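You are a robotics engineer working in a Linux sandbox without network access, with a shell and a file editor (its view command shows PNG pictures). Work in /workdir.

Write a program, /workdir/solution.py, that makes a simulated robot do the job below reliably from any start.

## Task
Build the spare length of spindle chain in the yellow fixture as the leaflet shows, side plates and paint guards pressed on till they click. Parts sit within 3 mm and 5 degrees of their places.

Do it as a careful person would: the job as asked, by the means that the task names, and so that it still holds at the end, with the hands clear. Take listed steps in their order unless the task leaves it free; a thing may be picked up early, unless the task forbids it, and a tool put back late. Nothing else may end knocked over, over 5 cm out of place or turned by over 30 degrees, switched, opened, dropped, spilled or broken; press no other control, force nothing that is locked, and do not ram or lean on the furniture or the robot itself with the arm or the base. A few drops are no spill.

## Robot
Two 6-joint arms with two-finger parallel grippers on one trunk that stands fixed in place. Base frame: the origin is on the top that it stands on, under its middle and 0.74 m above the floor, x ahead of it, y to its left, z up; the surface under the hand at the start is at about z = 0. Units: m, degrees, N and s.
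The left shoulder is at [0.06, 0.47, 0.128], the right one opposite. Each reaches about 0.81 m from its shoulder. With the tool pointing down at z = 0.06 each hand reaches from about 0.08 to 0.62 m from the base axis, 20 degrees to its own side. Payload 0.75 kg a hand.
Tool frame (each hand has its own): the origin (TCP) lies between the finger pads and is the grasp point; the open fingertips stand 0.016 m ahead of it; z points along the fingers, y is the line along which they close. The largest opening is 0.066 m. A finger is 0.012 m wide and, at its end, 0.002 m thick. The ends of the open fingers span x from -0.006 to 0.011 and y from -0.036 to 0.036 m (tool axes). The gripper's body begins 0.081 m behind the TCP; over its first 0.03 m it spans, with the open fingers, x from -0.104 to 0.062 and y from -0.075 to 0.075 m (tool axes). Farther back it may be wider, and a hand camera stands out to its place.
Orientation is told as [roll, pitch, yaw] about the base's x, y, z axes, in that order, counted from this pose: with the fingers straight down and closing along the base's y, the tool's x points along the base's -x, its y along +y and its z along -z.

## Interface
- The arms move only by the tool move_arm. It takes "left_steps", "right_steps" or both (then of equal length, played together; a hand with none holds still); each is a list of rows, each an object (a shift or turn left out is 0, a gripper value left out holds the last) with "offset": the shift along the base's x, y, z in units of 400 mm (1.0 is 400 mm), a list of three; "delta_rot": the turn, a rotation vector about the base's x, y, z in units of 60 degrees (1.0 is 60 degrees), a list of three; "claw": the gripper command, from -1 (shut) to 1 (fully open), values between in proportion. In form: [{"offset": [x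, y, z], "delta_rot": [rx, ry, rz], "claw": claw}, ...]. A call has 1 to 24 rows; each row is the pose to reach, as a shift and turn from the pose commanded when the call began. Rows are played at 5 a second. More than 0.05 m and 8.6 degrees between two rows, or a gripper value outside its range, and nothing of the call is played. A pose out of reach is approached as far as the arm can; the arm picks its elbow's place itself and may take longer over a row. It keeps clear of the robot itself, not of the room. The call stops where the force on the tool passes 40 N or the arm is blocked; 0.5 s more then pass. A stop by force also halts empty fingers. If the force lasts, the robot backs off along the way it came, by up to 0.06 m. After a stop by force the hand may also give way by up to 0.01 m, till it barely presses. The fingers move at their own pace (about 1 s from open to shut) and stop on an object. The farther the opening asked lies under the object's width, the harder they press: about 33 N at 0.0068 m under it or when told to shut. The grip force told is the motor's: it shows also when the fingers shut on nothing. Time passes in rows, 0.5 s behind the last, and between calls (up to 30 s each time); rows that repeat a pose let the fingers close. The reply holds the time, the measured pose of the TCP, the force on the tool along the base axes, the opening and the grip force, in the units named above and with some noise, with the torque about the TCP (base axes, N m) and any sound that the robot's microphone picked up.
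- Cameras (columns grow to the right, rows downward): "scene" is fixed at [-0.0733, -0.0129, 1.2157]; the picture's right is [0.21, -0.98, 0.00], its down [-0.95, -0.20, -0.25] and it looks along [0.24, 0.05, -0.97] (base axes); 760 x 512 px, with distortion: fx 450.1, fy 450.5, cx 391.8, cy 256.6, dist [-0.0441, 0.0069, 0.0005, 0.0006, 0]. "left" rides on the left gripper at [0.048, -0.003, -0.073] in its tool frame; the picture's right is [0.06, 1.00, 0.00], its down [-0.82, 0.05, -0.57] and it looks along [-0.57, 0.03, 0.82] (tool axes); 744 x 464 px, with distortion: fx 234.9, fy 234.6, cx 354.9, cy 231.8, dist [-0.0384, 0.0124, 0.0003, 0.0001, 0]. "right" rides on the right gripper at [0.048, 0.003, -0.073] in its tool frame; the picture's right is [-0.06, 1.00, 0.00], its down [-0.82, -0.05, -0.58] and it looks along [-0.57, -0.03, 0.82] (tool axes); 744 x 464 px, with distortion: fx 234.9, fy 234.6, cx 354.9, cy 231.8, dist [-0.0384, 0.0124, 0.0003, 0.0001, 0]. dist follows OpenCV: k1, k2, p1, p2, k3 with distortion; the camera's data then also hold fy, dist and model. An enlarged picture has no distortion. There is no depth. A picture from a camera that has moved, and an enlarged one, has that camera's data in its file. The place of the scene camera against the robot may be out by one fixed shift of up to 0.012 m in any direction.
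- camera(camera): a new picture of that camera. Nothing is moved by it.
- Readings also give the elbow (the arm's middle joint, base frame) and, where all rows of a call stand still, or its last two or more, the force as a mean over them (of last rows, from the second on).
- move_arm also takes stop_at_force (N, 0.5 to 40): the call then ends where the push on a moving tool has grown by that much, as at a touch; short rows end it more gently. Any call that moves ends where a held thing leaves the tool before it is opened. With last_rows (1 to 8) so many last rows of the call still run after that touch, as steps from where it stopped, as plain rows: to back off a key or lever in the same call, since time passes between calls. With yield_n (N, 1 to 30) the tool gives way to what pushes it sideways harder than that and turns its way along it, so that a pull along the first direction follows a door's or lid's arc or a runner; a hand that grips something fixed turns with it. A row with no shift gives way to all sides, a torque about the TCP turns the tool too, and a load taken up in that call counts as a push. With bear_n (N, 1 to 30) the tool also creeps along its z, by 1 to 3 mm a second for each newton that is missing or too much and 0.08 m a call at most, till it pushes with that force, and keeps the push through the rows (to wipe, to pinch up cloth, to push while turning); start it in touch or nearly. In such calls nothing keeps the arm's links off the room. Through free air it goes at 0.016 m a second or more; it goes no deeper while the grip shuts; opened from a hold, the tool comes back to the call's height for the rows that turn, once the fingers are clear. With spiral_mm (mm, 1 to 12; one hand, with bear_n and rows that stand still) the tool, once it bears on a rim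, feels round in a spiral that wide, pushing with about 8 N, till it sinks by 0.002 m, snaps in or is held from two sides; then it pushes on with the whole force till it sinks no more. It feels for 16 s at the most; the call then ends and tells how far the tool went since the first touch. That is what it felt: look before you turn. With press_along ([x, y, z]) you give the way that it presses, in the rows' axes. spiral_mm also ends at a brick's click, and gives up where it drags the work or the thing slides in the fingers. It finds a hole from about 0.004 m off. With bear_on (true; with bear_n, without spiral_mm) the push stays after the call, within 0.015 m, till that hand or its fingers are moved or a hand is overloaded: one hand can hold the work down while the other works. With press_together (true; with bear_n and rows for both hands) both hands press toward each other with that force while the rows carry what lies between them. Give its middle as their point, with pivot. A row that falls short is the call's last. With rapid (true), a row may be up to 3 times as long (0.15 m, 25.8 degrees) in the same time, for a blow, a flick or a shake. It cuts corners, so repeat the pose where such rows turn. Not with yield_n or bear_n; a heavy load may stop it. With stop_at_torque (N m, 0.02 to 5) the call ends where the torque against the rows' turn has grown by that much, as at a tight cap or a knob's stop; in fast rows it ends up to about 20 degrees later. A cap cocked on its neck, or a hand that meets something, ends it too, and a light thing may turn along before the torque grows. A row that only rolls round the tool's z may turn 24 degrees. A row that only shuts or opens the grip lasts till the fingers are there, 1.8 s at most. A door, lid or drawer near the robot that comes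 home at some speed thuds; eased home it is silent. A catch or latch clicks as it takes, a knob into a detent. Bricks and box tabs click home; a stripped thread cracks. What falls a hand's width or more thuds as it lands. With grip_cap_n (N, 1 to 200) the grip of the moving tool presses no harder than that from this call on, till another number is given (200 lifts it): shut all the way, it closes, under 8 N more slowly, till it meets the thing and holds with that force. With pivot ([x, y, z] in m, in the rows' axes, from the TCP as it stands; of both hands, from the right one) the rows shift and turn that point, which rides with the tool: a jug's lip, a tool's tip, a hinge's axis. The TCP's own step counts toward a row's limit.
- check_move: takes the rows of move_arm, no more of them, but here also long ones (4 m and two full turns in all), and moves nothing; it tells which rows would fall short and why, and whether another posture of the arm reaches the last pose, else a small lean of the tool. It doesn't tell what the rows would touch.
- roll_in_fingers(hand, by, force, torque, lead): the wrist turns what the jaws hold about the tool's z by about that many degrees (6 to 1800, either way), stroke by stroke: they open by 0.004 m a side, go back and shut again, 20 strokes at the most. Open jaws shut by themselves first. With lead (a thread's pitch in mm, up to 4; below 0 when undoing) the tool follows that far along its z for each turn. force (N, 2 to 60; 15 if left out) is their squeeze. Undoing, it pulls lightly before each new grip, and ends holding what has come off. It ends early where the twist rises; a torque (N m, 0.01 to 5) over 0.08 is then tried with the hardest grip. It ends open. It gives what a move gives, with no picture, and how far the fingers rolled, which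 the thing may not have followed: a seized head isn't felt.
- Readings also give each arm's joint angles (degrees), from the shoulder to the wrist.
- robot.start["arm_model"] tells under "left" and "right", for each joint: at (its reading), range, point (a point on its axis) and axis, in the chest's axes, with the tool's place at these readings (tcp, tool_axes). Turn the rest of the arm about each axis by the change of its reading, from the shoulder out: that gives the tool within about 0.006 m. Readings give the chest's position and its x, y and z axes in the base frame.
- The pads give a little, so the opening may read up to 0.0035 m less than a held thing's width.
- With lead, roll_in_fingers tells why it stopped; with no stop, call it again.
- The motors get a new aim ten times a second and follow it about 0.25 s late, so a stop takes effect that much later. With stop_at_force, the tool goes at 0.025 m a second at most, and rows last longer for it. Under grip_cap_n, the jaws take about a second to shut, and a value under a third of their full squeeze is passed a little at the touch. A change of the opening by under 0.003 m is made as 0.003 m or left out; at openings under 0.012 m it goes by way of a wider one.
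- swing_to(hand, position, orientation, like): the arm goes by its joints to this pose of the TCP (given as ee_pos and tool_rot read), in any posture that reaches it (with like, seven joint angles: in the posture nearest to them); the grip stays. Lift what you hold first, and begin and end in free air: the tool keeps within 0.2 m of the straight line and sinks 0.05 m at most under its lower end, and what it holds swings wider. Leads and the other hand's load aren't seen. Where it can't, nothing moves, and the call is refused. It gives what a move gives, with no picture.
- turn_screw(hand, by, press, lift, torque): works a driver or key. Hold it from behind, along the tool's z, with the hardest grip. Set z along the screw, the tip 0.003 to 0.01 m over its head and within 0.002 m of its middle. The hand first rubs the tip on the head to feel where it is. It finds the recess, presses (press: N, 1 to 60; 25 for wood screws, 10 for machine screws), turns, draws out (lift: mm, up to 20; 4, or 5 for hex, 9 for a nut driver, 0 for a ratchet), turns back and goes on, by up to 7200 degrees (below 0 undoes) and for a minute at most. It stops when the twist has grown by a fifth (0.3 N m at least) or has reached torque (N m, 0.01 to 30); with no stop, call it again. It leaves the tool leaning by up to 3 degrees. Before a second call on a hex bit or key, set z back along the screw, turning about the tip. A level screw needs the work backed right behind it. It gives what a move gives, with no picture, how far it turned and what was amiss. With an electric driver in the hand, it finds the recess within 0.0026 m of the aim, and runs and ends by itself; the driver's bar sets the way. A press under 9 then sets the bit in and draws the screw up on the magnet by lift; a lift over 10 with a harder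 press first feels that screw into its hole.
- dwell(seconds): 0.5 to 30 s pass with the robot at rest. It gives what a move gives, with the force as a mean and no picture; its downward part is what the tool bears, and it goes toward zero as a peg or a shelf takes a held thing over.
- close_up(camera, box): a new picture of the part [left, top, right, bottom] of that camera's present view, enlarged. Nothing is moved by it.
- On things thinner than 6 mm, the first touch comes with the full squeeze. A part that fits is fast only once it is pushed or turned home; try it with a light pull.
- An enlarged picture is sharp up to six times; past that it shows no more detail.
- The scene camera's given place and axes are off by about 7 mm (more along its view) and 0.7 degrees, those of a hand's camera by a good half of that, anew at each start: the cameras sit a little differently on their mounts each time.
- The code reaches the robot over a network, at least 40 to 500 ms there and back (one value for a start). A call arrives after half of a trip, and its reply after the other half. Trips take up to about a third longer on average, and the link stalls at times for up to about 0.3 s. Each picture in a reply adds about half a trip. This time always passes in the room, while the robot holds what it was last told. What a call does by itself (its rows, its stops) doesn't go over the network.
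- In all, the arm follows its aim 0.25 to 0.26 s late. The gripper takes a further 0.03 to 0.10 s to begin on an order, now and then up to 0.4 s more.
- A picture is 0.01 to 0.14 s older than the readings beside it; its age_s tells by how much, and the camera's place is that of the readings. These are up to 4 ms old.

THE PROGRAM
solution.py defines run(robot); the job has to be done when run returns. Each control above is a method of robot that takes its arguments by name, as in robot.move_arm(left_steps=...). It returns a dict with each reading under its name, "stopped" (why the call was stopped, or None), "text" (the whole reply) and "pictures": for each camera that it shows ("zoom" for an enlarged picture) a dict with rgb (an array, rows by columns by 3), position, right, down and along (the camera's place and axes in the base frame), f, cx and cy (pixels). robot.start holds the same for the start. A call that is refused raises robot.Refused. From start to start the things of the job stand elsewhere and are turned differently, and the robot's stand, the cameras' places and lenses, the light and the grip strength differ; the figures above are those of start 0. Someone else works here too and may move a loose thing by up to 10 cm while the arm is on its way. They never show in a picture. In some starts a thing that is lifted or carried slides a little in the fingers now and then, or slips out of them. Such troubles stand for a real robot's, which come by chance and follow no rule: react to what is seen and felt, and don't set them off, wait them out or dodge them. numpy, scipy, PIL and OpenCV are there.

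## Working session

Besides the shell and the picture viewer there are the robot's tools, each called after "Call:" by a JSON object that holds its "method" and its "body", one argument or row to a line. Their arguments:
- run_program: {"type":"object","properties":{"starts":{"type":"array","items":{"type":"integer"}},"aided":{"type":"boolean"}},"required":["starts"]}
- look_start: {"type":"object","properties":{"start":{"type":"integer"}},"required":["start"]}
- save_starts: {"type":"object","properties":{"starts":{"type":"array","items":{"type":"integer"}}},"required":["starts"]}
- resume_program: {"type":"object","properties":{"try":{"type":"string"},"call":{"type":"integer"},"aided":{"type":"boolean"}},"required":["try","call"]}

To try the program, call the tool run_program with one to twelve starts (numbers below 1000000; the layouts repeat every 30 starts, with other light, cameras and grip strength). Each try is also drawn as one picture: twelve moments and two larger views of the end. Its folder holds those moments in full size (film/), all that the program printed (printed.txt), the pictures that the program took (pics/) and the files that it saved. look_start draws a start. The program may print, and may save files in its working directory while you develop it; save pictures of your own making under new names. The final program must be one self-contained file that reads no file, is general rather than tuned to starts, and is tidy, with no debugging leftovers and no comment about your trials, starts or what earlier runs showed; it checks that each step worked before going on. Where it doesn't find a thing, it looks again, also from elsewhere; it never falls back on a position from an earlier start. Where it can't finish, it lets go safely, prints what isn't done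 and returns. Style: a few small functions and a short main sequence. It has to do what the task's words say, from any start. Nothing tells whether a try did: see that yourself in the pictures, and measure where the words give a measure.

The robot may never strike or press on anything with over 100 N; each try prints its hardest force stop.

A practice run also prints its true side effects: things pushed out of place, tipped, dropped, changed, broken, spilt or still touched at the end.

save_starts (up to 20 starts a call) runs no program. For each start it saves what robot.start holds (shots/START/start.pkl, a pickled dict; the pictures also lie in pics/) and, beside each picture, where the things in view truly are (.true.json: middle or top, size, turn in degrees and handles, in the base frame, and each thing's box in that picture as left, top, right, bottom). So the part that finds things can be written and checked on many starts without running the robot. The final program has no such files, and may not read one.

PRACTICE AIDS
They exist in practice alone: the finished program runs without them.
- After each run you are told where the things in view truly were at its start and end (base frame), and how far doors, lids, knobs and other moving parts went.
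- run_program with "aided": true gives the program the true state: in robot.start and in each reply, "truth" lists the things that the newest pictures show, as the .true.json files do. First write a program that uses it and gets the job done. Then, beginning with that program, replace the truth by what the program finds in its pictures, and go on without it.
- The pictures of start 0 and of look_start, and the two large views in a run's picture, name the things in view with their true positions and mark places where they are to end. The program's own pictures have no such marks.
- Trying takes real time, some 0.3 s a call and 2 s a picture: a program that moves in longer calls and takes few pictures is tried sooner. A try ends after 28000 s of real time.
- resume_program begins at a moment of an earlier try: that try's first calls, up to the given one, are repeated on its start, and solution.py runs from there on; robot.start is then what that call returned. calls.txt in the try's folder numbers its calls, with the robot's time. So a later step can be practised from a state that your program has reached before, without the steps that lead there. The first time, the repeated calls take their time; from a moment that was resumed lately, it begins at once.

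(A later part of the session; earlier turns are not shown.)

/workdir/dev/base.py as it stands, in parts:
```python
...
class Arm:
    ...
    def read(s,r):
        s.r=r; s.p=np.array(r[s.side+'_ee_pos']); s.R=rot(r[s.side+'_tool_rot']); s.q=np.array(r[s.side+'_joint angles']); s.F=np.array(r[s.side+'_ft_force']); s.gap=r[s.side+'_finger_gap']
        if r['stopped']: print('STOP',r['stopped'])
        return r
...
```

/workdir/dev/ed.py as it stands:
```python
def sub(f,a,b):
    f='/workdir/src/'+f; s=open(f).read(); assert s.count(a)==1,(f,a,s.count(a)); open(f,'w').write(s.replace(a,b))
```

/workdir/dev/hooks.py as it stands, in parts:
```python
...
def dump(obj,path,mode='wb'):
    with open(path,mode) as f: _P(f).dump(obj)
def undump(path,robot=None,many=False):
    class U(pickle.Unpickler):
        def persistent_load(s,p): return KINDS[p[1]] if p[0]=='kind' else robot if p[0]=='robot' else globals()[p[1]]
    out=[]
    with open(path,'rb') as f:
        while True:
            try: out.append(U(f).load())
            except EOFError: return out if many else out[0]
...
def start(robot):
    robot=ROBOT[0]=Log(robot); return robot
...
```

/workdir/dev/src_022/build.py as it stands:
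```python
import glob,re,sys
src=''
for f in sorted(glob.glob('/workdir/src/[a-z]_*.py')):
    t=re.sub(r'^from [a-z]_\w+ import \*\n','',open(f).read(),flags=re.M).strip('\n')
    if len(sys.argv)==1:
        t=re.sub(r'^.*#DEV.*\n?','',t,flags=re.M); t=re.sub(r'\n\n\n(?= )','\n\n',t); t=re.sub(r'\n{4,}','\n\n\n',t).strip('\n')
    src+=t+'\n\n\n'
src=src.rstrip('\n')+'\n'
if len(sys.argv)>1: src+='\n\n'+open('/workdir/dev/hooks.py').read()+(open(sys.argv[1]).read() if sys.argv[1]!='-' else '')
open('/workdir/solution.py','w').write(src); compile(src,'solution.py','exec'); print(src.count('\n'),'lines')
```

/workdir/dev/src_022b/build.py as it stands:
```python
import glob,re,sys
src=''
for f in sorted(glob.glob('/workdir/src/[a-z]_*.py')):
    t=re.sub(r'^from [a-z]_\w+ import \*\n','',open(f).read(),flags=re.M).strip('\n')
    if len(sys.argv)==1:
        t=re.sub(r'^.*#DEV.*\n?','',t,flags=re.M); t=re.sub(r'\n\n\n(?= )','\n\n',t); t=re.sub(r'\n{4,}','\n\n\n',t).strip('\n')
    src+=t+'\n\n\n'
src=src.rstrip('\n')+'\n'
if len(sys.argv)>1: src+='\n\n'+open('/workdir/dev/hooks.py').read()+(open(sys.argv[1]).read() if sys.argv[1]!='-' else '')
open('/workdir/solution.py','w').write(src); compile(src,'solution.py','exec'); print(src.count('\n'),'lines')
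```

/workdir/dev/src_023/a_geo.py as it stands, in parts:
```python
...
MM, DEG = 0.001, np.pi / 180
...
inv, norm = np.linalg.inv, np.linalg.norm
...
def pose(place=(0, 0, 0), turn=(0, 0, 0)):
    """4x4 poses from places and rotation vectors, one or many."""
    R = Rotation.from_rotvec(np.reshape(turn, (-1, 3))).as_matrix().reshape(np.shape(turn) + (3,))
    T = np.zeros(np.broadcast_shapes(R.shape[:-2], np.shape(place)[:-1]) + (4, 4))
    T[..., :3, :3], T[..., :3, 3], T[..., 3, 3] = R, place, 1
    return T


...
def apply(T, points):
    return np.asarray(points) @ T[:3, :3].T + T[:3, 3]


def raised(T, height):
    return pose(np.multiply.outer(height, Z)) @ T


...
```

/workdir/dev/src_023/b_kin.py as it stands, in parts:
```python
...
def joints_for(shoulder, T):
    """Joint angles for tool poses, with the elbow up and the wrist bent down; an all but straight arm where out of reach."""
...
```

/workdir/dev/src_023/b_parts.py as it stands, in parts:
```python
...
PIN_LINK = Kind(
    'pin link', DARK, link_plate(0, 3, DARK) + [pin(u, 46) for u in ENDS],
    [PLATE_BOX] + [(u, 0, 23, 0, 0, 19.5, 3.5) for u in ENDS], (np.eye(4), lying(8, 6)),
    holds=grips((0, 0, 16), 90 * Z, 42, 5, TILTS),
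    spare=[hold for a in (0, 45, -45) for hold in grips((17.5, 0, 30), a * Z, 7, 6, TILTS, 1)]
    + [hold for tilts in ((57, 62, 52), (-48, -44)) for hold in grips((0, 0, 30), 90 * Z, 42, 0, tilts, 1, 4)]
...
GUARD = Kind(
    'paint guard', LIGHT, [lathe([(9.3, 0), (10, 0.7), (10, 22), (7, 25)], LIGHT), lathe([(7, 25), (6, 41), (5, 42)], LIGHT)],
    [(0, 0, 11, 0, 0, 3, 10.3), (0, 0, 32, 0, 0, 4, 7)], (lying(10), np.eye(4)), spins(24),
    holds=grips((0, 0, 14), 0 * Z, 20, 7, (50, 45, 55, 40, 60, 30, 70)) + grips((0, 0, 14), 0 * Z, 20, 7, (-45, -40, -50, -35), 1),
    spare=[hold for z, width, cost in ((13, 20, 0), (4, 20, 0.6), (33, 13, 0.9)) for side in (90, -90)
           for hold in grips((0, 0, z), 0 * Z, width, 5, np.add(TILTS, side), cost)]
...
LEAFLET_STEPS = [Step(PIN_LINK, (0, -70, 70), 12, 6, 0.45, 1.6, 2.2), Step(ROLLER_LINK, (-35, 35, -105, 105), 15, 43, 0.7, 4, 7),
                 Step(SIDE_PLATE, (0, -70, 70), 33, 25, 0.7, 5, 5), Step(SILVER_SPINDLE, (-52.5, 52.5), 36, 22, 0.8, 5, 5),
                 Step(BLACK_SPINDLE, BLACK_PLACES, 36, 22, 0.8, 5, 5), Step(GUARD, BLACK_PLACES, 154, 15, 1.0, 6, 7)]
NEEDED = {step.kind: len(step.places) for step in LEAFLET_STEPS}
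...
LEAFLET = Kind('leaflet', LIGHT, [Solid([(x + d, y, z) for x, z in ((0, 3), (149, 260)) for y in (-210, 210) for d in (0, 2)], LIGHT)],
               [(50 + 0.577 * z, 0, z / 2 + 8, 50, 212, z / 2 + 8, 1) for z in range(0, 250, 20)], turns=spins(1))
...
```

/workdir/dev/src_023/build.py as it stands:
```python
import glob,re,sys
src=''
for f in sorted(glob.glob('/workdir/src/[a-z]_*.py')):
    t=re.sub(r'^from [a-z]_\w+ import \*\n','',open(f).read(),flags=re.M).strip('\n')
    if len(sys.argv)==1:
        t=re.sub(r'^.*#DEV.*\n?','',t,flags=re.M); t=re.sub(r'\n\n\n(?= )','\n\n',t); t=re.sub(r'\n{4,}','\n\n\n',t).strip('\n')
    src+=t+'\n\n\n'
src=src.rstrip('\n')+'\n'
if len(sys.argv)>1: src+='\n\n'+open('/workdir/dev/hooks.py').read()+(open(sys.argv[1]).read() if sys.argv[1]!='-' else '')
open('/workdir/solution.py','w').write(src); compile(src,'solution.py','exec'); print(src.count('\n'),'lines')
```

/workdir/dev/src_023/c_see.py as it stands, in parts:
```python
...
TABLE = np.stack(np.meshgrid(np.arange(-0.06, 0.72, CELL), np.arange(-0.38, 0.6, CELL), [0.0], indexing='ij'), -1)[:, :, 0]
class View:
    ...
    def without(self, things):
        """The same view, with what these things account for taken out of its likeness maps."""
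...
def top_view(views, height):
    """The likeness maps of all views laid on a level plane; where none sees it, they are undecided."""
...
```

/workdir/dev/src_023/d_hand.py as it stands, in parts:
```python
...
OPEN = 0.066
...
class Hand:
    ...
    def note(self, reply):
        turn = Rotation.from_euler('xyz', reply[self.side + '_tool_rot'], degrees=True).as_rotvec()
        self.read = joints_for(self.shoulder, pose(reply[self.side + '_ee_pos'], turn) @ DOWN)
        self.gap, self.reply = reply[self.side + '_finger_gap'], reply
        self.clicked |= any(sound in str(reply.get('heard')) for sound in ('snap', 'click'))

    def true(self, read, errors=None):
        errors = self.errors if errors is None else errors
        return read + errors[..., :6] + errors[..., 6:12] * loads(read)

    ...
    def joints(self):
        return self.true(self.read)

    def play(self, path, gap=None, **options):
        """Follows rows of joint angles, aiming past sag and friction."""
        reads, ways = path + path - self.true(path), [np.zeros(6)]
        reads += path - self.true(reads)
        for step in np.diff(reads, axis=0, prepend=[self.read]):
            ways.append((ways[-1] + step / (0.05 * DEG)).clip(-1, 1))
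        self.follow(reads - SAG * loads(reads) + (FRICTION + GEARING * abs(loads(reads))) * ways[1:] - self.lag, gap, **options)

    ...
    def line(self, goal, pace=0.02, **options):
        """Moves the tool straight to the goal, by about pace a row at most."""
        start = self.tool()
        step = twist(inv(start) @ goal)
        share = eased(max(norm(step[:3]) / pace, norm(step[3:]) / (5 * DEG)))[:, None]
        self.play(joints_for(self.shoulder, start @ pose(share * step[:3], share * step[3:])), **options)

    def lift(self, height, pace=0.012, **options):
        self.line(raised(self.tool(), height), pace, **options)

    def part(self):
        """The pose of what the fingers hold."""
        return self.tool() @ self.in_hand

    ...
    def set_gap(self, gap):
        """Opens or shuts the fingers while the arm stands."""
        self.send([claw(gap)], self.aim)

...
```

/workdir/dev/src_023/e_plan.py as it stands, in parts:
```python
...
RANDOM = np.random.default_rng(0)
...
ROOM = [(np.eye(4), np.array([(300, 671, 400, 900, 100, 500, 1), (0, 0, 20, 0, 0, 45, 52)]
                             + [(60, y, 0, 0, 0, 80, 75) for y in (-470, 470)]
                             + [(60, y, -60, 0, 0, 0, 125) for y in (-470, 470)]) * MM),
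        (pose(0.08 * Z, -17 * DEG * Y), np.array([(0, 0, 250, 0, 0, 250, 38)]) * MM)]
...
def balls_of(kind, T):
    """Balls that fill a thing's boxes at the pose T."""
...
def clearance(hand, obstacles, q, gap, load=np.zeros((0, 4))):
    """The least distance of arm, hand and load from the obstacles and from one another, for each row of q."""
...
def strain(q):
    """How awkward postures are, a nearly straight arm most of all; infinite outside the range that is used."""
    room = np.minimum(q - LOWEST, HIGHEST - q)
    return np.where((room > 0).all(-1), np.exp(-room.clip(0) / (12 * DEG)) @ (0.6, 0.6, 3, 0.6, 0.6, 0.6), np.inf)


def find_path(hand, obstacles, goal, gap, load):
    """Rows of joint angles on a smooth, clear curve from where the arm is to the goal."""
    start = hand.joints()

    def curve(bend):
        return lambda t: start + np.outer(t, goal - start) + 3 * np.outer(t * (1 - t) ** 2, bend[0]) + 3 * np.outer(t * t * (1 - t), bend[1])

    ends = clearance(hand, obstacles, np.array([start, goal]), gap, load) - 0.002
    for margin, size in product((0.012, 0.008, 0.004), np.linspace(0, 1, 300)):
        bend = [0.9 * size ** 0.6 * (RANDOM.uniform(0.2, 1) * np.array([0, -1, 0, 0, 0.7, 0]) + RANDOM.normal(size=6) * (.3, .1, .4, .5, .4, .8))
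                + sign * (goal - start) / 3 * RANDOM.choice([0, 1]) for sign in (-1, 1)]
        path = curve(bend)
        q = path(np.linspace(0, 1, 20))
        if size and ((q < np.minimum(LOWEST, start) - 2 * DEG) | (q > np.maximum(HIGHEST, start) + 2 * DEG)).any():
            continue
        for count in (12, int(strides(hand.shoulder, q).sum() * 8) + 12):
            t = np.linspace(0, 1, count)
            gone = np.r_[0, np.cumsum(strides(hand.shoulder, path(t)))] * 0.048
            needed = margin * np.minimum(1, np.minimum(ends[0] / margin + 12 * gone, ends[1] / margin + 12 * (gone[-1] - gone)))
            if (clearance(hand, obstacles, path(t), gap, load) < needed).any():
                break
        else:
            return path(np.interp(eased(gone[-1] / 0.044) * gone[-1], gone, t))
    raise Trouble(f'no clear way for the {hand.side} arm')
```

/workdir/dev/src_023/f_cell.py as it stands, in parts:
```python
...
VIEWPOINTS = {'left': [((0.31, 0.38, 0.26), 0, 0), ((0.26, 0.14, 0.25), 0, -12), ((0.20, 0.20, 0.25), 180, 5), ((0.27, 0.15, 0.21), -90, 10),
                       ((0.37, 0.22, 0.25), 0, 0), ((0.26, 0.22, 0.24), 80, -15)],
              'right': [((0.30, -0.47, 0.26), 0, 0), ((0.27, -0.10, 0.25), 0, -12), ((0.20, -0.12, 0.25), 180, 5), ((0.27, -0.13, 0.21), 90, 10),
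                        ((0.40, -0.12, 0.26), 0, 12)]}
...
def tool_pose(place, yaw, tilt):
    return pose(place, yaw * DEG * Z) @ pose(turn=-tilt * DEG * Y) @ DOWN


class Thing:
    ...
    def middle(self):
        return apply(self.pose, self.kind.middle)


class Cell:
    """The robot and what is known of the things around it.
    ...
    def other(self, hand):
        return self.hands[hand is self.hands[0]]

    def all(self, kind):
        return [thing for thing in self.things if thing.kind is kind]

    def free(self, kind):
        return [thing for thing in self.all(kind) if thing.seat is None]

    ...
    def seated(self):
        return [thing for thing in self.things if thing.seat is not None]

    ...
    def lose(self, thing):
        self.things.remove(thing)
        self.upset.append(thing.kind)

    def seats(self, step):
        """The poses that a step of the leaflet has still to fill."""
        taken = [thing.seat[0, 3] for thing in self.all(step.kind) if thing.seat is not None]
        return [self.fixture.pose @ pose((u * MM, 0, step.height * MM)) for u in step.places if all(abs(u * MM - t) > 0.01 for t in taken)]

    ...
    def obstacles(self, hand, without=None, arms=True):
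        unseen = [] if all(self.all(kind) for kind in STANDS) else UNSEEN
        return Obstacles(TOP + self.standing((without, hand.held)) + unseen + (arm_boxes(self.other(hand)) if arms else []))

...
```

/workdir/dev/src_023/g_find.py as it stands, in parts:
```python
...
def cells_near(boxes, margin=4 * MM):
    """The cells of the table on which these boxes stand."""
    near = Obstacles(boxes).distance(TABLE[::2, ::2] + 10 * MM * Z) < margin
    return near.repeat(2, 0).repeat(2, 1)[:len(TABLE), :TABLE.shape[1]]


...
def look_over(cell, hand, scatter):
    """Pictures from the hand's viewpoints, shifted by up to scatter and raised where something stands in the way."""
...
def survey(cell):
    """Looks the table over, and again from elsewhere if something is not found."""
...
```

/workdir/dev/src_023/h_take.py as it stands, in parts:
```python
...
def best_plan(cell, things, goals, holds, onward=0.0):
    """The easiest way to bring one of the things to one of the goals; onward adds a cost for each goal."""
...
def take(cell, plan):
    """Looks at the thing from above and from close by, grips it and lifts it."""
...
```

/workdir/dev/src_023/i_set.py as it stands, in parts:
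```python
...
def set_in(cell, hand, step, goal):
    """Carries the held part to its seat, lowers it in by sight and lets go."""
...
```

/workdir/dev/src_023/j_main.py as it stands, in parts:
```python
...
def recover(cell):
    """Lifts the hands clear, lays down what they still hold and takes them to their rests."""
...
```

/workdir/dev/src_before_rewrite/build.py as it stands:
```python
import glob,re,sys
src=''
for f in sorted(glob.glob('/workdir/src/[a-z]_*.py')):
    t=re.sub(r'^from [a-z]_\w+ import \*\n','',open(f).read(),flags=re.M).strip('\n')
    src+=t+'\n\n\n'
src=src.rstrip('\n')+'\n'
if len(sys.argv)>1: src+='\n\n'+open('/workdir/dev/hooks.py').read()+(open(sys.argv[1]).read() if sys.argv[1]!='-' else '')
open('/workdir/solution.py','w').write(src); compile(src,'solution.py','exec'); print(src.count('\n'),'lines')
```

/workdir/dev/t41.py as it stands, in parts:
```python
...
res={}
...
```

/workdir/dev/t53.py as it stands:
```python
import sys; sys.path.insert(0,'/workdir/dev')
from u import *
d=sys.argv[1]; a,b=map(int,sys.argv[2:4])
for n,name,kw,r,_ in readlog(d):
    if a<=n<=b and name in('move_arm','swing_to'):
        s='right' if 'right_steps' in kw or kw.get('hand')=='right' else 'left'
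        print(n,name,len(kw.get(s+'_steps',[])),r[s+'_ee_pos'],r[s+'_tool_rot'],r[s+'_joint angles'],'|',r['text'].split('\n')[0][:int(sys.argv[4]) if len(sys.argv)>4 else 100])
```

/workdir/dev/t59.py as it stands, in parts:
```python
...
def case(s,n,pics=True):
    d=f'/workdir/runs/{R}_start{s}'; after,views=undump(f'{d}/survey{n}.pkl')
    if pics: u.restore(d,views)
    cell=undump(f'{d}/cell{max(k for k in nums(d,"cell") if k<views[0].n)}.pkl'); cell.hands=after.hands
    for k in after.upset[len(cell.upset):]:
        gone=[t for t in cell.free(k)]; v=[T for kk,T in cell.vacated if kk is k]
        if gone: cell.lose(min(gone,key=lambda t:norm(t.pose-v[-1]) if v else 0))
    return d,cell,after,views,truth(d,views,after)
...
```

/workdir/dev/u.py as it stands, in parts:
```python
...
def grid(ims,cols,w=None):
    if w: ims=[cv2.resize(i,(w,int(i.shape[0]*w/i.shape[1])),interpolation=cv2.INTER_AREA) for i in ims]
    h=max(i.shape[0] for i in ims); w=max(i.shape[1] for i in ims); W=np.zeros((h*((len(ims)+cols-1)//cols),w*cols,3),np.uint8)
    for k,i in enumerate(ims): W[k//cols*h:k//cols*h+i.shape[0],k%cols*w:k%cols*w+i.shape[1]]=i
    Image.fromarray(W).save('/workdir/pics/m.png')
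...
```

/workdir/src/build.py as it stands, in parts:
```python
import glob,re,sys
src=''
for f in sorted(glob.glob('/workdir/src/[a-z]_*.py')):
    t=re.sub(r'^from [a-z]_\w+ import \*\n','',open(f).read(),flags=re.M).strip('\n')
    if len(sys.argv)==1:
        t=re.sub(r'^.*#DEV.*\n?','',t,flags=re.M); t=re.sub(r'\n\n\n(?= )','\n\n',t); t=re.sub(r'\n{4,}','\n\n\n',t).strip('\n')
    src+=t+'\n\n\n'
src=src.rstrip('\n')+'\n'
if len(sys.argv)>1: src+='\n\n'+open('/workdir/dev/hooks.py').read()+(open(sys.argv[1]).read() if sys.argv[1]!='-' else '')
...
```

```bash
cd /workdir && grep -B7 "held thing left" runs/023_start71/notes.txt runs/023_start68/notes.txt -h | grep -vE "in fingers|  seat|moved|spot" | cut -c1-130; python3 dev/t53.py runs/023_start71 162 163 60; python3 dev/t53.py runs/023_start71 218 220 60;  python3 dev/t53.py runs/023_start68 557 558 60; python3 dev/t53.py runs/023_start69 40 42 60; sed -n '20,60p' dev/t55.py; timeout 300 python3 dev/t55.py 023:69:151
```

```text
154 280s PLACED roller link 0.63 off=[-0.3 0.9 0.3 2.7 0.6 -0.1]
154 280s TAKE roller link left 1 1.42 [220.1 254.3 8.6] [263.7 -40.8 15.0]
161 291s gripped 10.40 miss=[-0.2 1.6 3.0 0.0 -0.0 0.3] F=[-0.8 -1.3 7.0]
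162 292s lifted 10.40
163 295s TROUBLE the left arm stopped: stopped in row 10 (left hand): the held thing left the tool; the commanded pose is now the 
--
211 393s PLACED roller link 0.59 off=[0.3 1.2 0.2 2.4 -0.1 0.1]
211 393s TAKE roller link left 58 3.65 [257.9 236.0 7.7] [120.9 -67.7 0.0]
218 405s gripped 49.60 miss=[-0.1 1.4 2.1 0.0 0.3 -0.1] F=[-0.8 1.1 5.4]
219 407s lifted 49.60
220 411s TROUBLE the left arm stopped: stopped in row 16 (left hand): the held thing left the tool; the commanded pose is now the 
--
545 961s push 33 miss=[0.6 1.0 -4.6] aside=[-0.1 -4.2 0.0] F=[-0.9 0.6 23.2] heard=None stop=False
546 963s push 36 miss=[0.9 0.6 -5.0] aside=[-0.4 -4.7 0.0] F=[0.2 0.9 29.1] heard=snap stop=False
548 966s TAKE paint guard right 24 3.70 [270.2 -177.9 10.3] [138.6 -141.4 10.0]
556 980s gripped 19.20 miss=[0.2 -1.5 0.4 0.1 0.1 -0.2] F=[0.7 1.1 2.8]
557 982s lifted 19.20
558 985s TROUBLE the right arm stopped: stopped in row 10 (right hand): the held thing left the tool; the commanded pose is now th
162 move_arm 6 [0.2168, 0.2558, 0.0683] [0.6, -9.4, 53.2] [60.1, -5.7, 0.0, 129.5, -9.5, 60.8, 118.3] | time: 292.5
163 move_arm 21 [0.2514, 0.1073, 0.113] [-1.1, -2.9, -11.4] [63.0, 11.3, 0.0, 97.8, -1.7, 68.3, 52.1] | time: 295.1
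218 move_arm 1 [0.2682, 0.2338, 0.0172] [1.3, 38.3, 10.7] [33.4, 23.9, 0.0, 109.0, 25.0, 78.7, 31.6] | time: 404.9
219 move_arm 6 [0.2682, 0.235, 0.0632] [1.5, 38.3, 10.5] [33.3, 18.4, 0.0, 107.0, 24.3, 85.7, 34.6] | time: 406.7
220 move_arm 24 [0.1956, 0.0421, 0.1146] [-40.6, -22.2, -86.7] [54.2, 23.6, 0.0, 90.8, 45.7, 78.9, -55.5] | time: 410.6
557 move_arm 6 [0.2791, -0.1838, 0.071] [-0.7, 1.5, -34.2] [51.7, 8.1, 0.0, 111.0, 1.7, 61.7, 85.1] | time: 981.7
558 move_arm 24 [0.2343, -0.1904, 0.1449] [1.1, -4.3, 32.6] [58.6, -6.0, 0.0, 113.2, -1.0, 68.5, 26.2] | time: 984.6
40 move_arm 7 [0.2628, 0.0898, 0.0507] [1.4, 2.1, -3.1] [61.4, 22.4, 0.0, 93.7, 1.2, 66.1, 57.7] | time: 96.8
42 move_arm 9 [0.2635, 0.0886, 0.0483] [2.1, 2.5, -2.8] [61.4, 23.4, 0.0, 92.7, 1.1, 67.0, 58.1] | time: 99.2
        things=cell.next_parts(step.kind)
        plan=M.best_plan(cell,things,cell.seats(step),step.kind.holds)
        if plan.cost>M.AWKWARD:
            p=min((M.find_detour(cell,cell,t,cell.seats(step),plan.cost-2) for t in things),key=lambda p:p.cost,default=M.Plan())
            if p.hand:
                out.append(f'detour({p.hand.side[0]},h{(step.kind.holds+step.kind.spare).index(p.hold)},{p.cost:.1f},up{p.goal[2,2]:.0f})'); p.thing.pose=p.goal; continue
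        out.append(f'SET({plan.cost:.1f})' if plan.hand else 'FAIL'); break
    return out
if __name__=='__main__':
    for a in sys.argv[1:]:
        cell=cell_of(a); step=next(s for s in M.LEAFLET_STEPS if M.left_to_do(cell,s)); t0=time.time()
        print(a,[show(t) for t in cell.next_parts(step.kind)]); print('   ',*play(cell,step),'%.0fs'%(time.time()-t0))
023:69:151 ['pin link at [ 70. 292.  23.] z-axis [-0. -0.  1.] x-axis [-0.4   0.92  0.  ]', 'pin link at [221. 101.  15.] z-axis [-0.86 -0.   -0.51] x-axis [-0.   -1.    0.01]']
    SET(2.6) 0s
```

```bash
cd /workdir; rm -f pics/m.png; RUN=023 timeout 560 python3 dev/t59.py -p 69:67 71:244 71:291 69:150
```

```text
69:67 10 views 23s ['pin @[226.  89.  16.] size[51. 16. 46.] MISSING']
     0.72 [120. 195.  23.] up1.00 USED claimed
     0.65 [ 70. 292.  23.] up1.00 USED claimed
     0.34 [113. 385.  23.] up1.00  claimed
     0.32 [162. 533.   6.] up-0.10  claimed
     0.32 [-18. -56.  23.] up1.00  claimed
71:244 10 views 19s ['roll@[56. 47. 23.] size[51. 16. 18.] MISSING']
     0.29 [39. 48.  8.] up-0.00  claimed
     0.28 [ 263. -113.   24.] up1.00  
     0.28 [150. 426.   9.] up1.00  claimed
     0.27 [114. 391.   9.] up1.00  claimed
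     0.20 [155. 508.   9.] up1.00  claimed
71:291 10 views 24s ['roll@[56. 48. 23.] size[51. 16. 18.] MISSING']
     0.35 [ 264. -110.   24.] up1.00  
     0.33 [41. 49.  8.] up-0.00  claimed
     0.32 [-62. 422.   9.] up1.00  
     0.27 [50. 52.  9.] up1.00  
     0.27 [112. 388.   9.] up1.00  claimed
69:150 10 views 28s OK
```

View /workdir/pics/m.png

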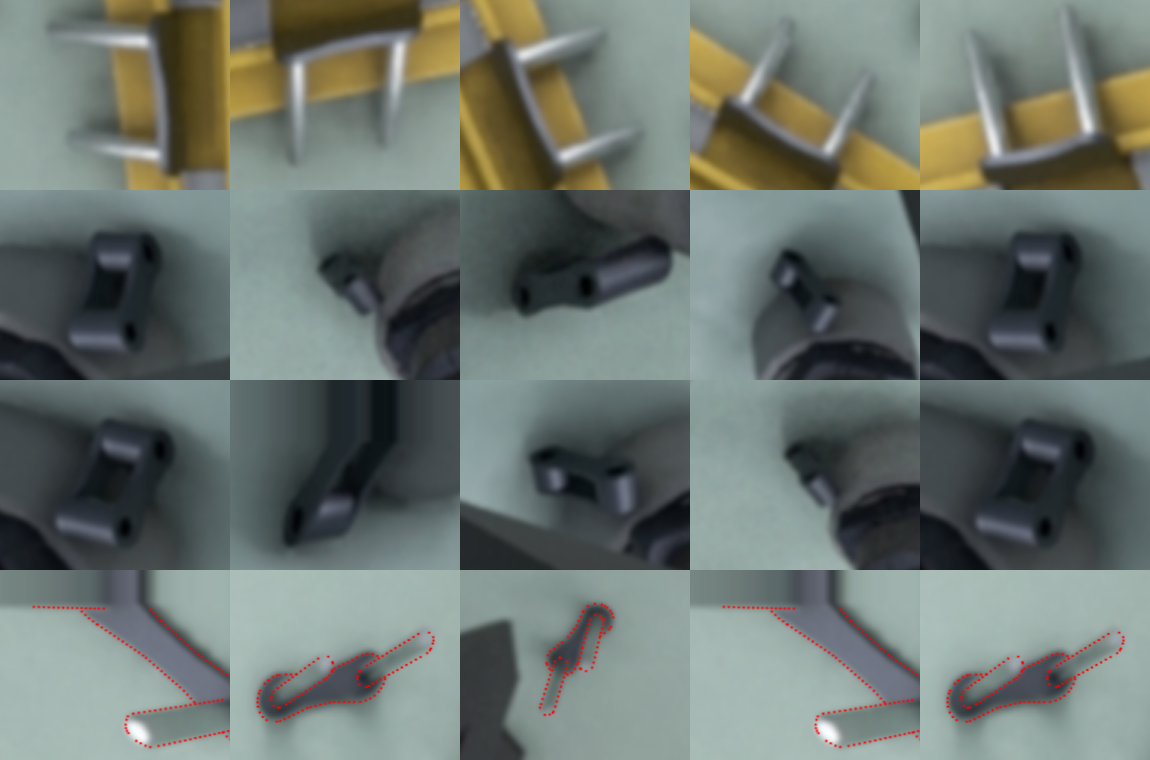

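```bash
cd /workdir && cat > dev/t64.py <<'E'
"""blob test: t64.py RUN:START:CALL ..."""
import sys; sys.path.insert(0,'/workdir/dev')
import t59
from t59 import *
def load(a):
    r,s,n=a.split(':'); t59.R=r; d,cell,after,views,tr=case(s,int(n)); kind=list(after.upset)[-1]
    cs=[(c,t) for name,c,t in tr if name==kind.name and not any(norm(x.middle()-c)<.008 for x in cell.seated())]
    known=[t for t in cell.free(kind)]
    c,t=max(cs,key=lambda c:min([norm(t.middle()-c[0]) for t in known]+[1]))
    after.things=[t for t in after.things if not(t.kind is kind and t.seat is None and min([norm(t.middle()-k.middle()) for k in known]+[1])>.008)]
    return after,views,kind,c,t
if __name__=='__main__':
  ims=[]
  for a in sys.argv[1:]:
    cell,views,kind,c,t=load(a); t0=time.time(); vs=[v.without(cell.things) for v in views]
    H=np.arange(2,40,6)*MM; tops=[top_view(vs,h) for h in H]
    vol=np.array([cv2.GaussianBlur(t@np.float32(kind.shades)-t.min(2),(0,0),3) for t in tops])
    ours = ~cells_near(ROOM + [(l.pose, LEAFLET.boxes) for l in cell.all(LEAFLET)], 0) & (TABLE[...,1]>cell.border-.02)
    best=vol.max(0)*ours; im=cv2.applyColorMap((best*400).clip(0,255).astype(np.uint8),cv2.COLORMAP_INFERNO)[...,::-1].copy()
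    i,j=np.unravel_index(norm(TABLE-c*(1,1,0),axis=2).argmin(),TABLE.shape[:2]); cv2.circle(im,(int(j),int(i)),20,(0,255,0),1); ims.append(im[::-1,::-1])
    out=[]
    for k in range(8):
        at=np.unravel_index(best.argmax(),best.shape); p=TABLE[at]+H[vol[:,at[0],at[1]].argmax()]*Z
        out.append(('*' if norm((p-c)[:2])<.03 else '')+'%.2f(%d,%d,%d)'%(best[at],*(p*1000))); best[norm(TABLE-TABLE[at],axis=2)<.035]=0
    print(a,kind.name,np.round(c*1000),'%.0fs'%(time.time()-t0),*out)
  u.grid(ims,3)
E
rm -f pics/m.png; timeout 560 python3 dev/t64.py 023:69:67 023:71:244 023:71:291 022:1:178 022:41:466 022:35:99 022:47:478 022:41:117 022:49:153
```

```text
023:69:67 pin link [226.  89.  16.] 7s 0.99(-45,-19,2) 0.99(-41,454,2) 0.98(160,442,38) 0.97(140,406,38) 0.95(-60,486,8) 0.95(-60,24,38) 0.95(-29,420,32) 0.93(-17,-45,2)
023:71:244 roller link [56. 47. 23.] 6s 0.99(-60,20,38) 0.99(26,568,2) 0.99(-5,552,2) *0.98(52,42,14) 0.97(-49,-13,14) 0.95(152,422,38) 0.92(124,390,38) 0.92(-60,56,38)
023:71:291 roller link [56. 48. 23.] 6s 0.99(-60,482,8) 0.99(-41,450,2) 0.99(-9,548,8) 0.98(-45,40,38) *0.98(52,42,20) 0.98(-43,538,8) 0.97(-60,406,38) 0.97(-21,410,38)
022:1:178 pin link [220.  28.  12.] 7s 0.99(26,568,2) 0.99(-29,520,2) 0.98(-5,552,2) 0.98(-41,554,2) 0.96(160,442,38) 0.95(-60,26,38) 0.95(156,512,2) 0.93(144,410,38)
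022:41:466 side plate [246. -68.  17.] 7s 0.70(402,-295,2) 0.67(366,-295,2) 0.66(488,-293,2) 0.66(128,-299,2) 0.66(594,-281,14) 0.65(662,-289,2) 0.65(438,-295,2) 0.65(92,-299,2)
022:35:99 pin link [200. -87.   6.] 6s 0.99(-39,40,26) 0.99(-41,450,2) 0.98(-17,536,2) 0.97(-49,552,2) 0.96(152,422,38) 0.96(-60,70,14) 0.95(124,390,38) 0.95(-60,10,32)
022:47:478 side plate [ 181. -216.   12.] 8s *0.70(178,-225,2) 0.68(534,-297,2) 0.65(408,-297,2) 0.65(328,-299,2) 0.65(468,-297,2) 0.64(196,-299,2) 0.64(242,-299,2) 0.64(364,-299,2)
022:41:117 pin link [410. 140.   6.] 7s 0.99(18,564,2) 0.98(-17,536,2) 0.96(160,442,38) 0.96(-60,12,38) 0.94(164,478,38) 0.92(144,410,38) 0.92(-60,-111,38) 0.91(-60,56,38)
022:49:153 pin link [200.   5.  23.] 7s 1.00(-60,-161,38) 0.99(-60,-219,38) 0.99(-60,-255,38) 0.99(26,568,2) 0.98(-60,-313,38) 0.98(-60,0,38) 0.94(140,406,38) 0.93(112,382,38)
```

View /workdir/pics/m.png

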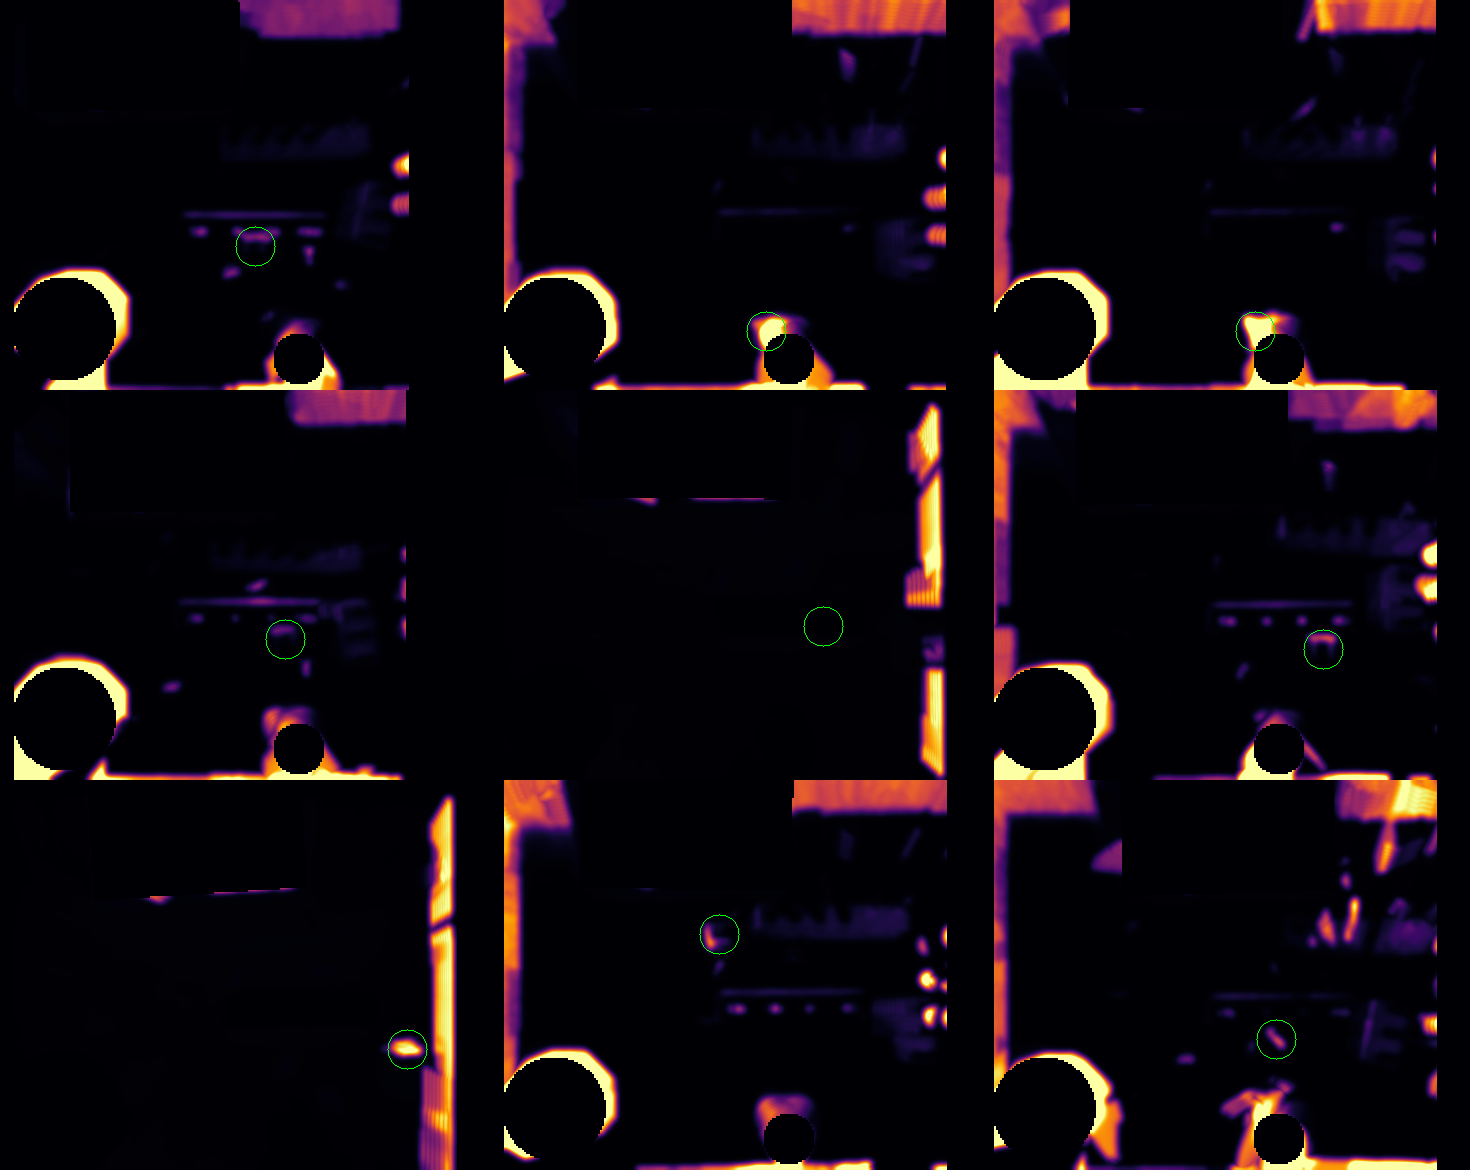

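```bash
cd /workdir
cat > dev/t65.py <<'E'
"""path finder test on logged cells"""
import sys; sys.path.insert(0,'/workdir/dev')
from t55 import *
from sol import *
import pickle
def cases():
    out=[]
    for d in sorted(glob.glob('/workdir/runs/023_start*')):
        fs=sorted(glob.glob(d+'/cell[1-9]*.pkl'),key=lambda f:int(f.split('cell')[-1][:-4]))
        for f in fs[::4]:
            cell=undump(f); cell.doubt=0.0
            if any(h.held for h in cell.hands): continue
            for t in [t for k in NEEDED for t in cell.free(k)][::2]:
                p=best_plan(cell,[t],[t.pose],t.kind.holds+t.kind.spare)
                if p.hand: out.append((f,p.hand.side,joints_for(p.hand.shoulder,raised(p.start@p.hold.tool,t.kind.rise)),p.hold.opening))
    return out
if not os.path.exists('/tmp/paths.pkl'): pickle.dump(cases(),open('/tmp/paths.pkl','wb'))
C=pickle.load(open('/tmp/paths.pkl','rb')); res=[]
for f,side,goal,gap in C:
    cell=undump(f); h=cell.hands[side=='right']; o=cell.other(h); o.read=joints_for(o.shoulder,tool_pose(*VIEWPOINTS[o.side][0]))
    for rest in (0,1):
        if rest: h.read=joints_for(h.shoulder,tool_pose(*VIEWPOINTS[side][0]))
        t0=time.time()
        try: n=len(find_path(h,cell.obstacles(h),goal,max(gap,OPEN*rest),np.zeros((0,4))))
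        except Trouble: n=0; print('fail',f[-22:],side,rest,np.round(h.joints()/DEG),np.round(goal/DEG))
        res.append((n,time.time()-t0))
r=np.array(res); print(len(r),'cases; fails',(r[:,0]==0).sum(),'rows %.1f'%r[r[:,0]>0,0].mean(),'slow(>1s)',(r[:,1]>1).sum(),'time %.2f'%r[:,1].mean())
E
timeout 570 python3 dev/t65.py | tail -12
```

```text
832 cases; fails 0 rows 13.7 slow(>1s) 1 time 0.03
```

```bash
cd /workdir && cat > dev/t66.py <<'E'
"""path finder test on random hard goals"""
import sys; sys.path.insert(0,'/workdir/dev')
from t55 import *
from sol import *
rng=np.random.default_rng(1); res=[]
for f in ('023_start69/cell151','023_start71/cell163','023_start68/cell558'):
    cell=undump(f'/workdir/runs/{f}.pkl')
    for o in cell.hands: o.held=None
    for h in cell.hands:
        for o in cell.hands: o.read=joints_for(o.shoulder,tool_pose(*VIEWPOINTS[o.side][0]))
        ob=cell.obstacles(h); Q=[]
        while len(Q)<50:
            T=tool_pose(rng.uniform((0.0,-.3,.05),(.25 if len(Q)%2 else .55,.45,.09)),rng.uniform(-180,180),rng.uniform(-50,60)); q=joints_for(h.shoulder,T)
            if strain(q)<4 and clearance(h,ob,q[None],.03)[0]>.004: Q.append(q)
        rest=h.read.copy()
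        for k,q in enumerate(Q):
            for a in (rest,Q[k-1]):
                h.read=a+a-h.true(a); t0=time.time()
                try: n=len(find_path(h,ob,q,.03,np.zeros((0,4))))
                except Trouble: n=0
                res.append((n,time.time()-t0))
r=np.array(res); print(len(r),'cases; fails',(r[:,0]==0).sum(),'rows %.1f'%r[r[:,0]>0,0].mean(),'slow(>1s)',(r[:,1]>1).sum(),'time %.2f'%r[:,1].mean())
E
timeout 280 python3 dev/t66.py; cat > /tmp/e.py <<'E'
import sys; sys.path.insert(0,'/workdir/dev')
from ed import sub
sub('e_plan.py','''0.9 * size ** 0.6 * (RANDOM.uniform(0.2, 1) * np.array([0, -1, 0, 0, 0.7, 0]) + RANDOM.normal(size=6) * (.3, .1, .4, .5, .4, .8))''',
'''0.9 * size ** 0.6 * RANDOM.normal((0, -.35, -.25, 0, .4, 0), (.3, .4, .45, .5, .45, .8))''')
E
python3 /tmp/e.py; timeout 280 python3 dev/t66.py
```

```text
600 cases; fails 5 rows 19.8 slow(>1s) 7 time 0.08
600 cases; fails 0 rows 19.8 slow(>1s) 0 time 0.05
```

```bash
cd /workdir && cat > dev/x12.py <<'E'

# ---- data run: own forced drops at random moments, each followed by a look from the first survey's viewpoints
START = int(os.getcwd().split('start')[-1]) if 'start' in os.getcwd() else 0
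LUCK = np.random.default_rng(START)
def drop_one(cell, step):
    plan = best_plan(cell, cell.free(step.kind), cell.seats(step), step.kind.holds + step.kind.spare * (step.kind is GUARD))
    if not plan.hand: return
    take(cell, plan); hand = plan.hand; mode = LUCK.random()
    goal = raised(plan.goal, max(step.kind.rise, (step.entry + 25) * MM)) @ inv(hand.in_hand)
    cell.rest(cell.other(hand))
    path = find_path(hand, cell.obstacles(hand), joints_for(hand.shoulder, goal), hand.gap, balls_of(step.kind, hand.in_hand))
    share = 1 if mode < 0.25 else LUCK.uniform(0.45, 0.9) if mode < 0.6 else LUCK.uniform(0, 0.5)
    k = max(1, int(share * len(path))); hand.play(path[:k])
    if mode < 0.25: hand.line(raised(plan.goal, (step.entry + 6) * MM) @ pose(LUCK.uniform(-0.004, 0.004, 3) * (1, 1, 0), LUCK.normal(size=3) * 0.05) @ inv(hand.in_hand), 0.008)
    where = apply(hand.part(), step.kind.middle); gap = hand.gap + 5 * MM
    if k < len(path) - 1: hand.play(path[k:k + 5], gap)
    else: hand.set_gap(gap)
    cell.lose(hand.held); hand.held = None; hand.lift(0.03)
    note('DROP', step.kind.name, share, where * 1000)
    recover(cell)
    views = [view for h in cell.hands for view in look_over(cell, h, 0)]
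    cell.drop = (step.kind, where); dump((cell, views), 'survey%d.pkl' % cell.hands[0].robot.n)
def _run(robot):
    robot = start(robot); cell = Cell(robot); S = LEAFLET_STEPS
    survey(cell)
    for step in (None, S[0], S[1], S[2], S[0], S[1], S[2] if START % 2 else S[5]):
        try:
            if step: drop_one(cell, step)
            else:
                plan = best_plan(cell, cell.free(PIN_LINK), cell.seats(S[0])[START % 3:][:1], PIN_LINK.holds); take(cell, plan); set_in(cell, plan.hand, S[0], plan.goal)
        except Trouble as t:
            note('TROUBLE', t); recover(cell)
    recover(cell)
E
python3 src/build.py dev/x12.py && timeout 575 python3 dev/mock.py 12 2>&1 | tail -5; cat dev/mock.py | head -30; ls /tmp/mock* 2>/dev/null | head
```

```text
1728 lines
mock 12 seated 2 snapped 0 sim 467s real 58s
"""offline mock: python3 dev/mock.py LAYOUT [slip_prob move_prob seed]; layouts from dev/svN.pkl or shots truth"""
import sys,os; sys.path[:0]=['/workdir','/workdir/dev']
from u import *
import solution as M
from solution import *
COL={DARK:(50,54,70),LIGHT:(225,222,215),YELLOW:(190,160,50),GREY:(160,165,180),CHROME:(105,115,112),None:(30,32,34)}
class Mock:
    class Refused(Exception): pass
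    def __init__(s,n,things,border,slip=0,move=0,seed=0):
        s.things=things; s.border=border; s.t=0; s.R=np.random.default_rng(seed); s.slip,s.move=slip,move; s.worst=[]
        st=pickle.load(open(f'/workdir/shots/{n}/start.pkl','rb')); s.st=st; s.T={}; s.aim={}; s.gap={}; s.held={}; s.mount={}; s.sh={}
        for h in ('left','right'):
            s.T[h]=pose(st[h+'_ee_pos'],Rotation.from_euler('xyz',st[h+'_tool_rot'],degrees=True).as_rotvec())@DOWN; s.aim[h]=s.T[h]; s.gap[h]=.066; s.held[h]=None
            s.mount[h]=inv(s.T[h])@camera_pose(st['pictures'][h]); s.sh[h]=np.array([.06,.47 if h=='left' else -.47,.128])
        s.start={**s.reply(),'pictures':{h:s.picture(h) for h in s.T}}
    def reply(s,**k):
        r={'time':s.t,'heard':None,'stopped':None,'text':'','pictures':{},**k}
        for h,T in s.T.items():
            r[h+'_ee_pos']=list(T[:3,3]); r[h+'_tool_rot']=list(Rotation.from_matrix((T@inv(DOWN))[:3,:3]).as_euler('xyz',degrees=True)); r[h+'_finger_gap']=s.gap[h]; r[h+'_ft_force']=[0,0,0]; r[h+'_gripper_force']=0
        return r
    def picture(s,h,box=None):
        p=s.st['pictures'][h]; f,c=p['f'],np.array([p['cx'],p['cy']]); C=s.T[h]@s.mount[h]
        if box is not None: k=744/(box[2]-box[0]); f,c=f*k,(c-box[:2])*k
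        im=np.full((464,744,3),(125,150,143),np.uint8); zb=np.full((464,744),np.inf,np.float32); E=inv(C)
        items=[(x,t.pose,None) for t in s.things for x in t.kind.solids]+[(x,s.T[h],COL[None]) for x in finger_solids(s.gap[h])]+[(s.LINE,pose(s.border*Y),None)]
        for x,T,col in items:
            P=apply(E@T,x.points)
            if P[:,2].max()<.01: continue
            px=P[:,:2]/np.maximum(P[:,2:],.002)*f+c; lo=np.maximum(px.min(0),0).astype(int); hi=np.minimum(px.max(0)+2,(744,464)).astype(int)
            if (hi<=lo).any(): continue
/tmp/mock_start0:
cell0.pkl
cell109.pkl
cell130.pkl
cell151.pkl
cell166.pkl
cell187.pkl
cell208.pkl
cell221.pkl
cell244.pkl
```

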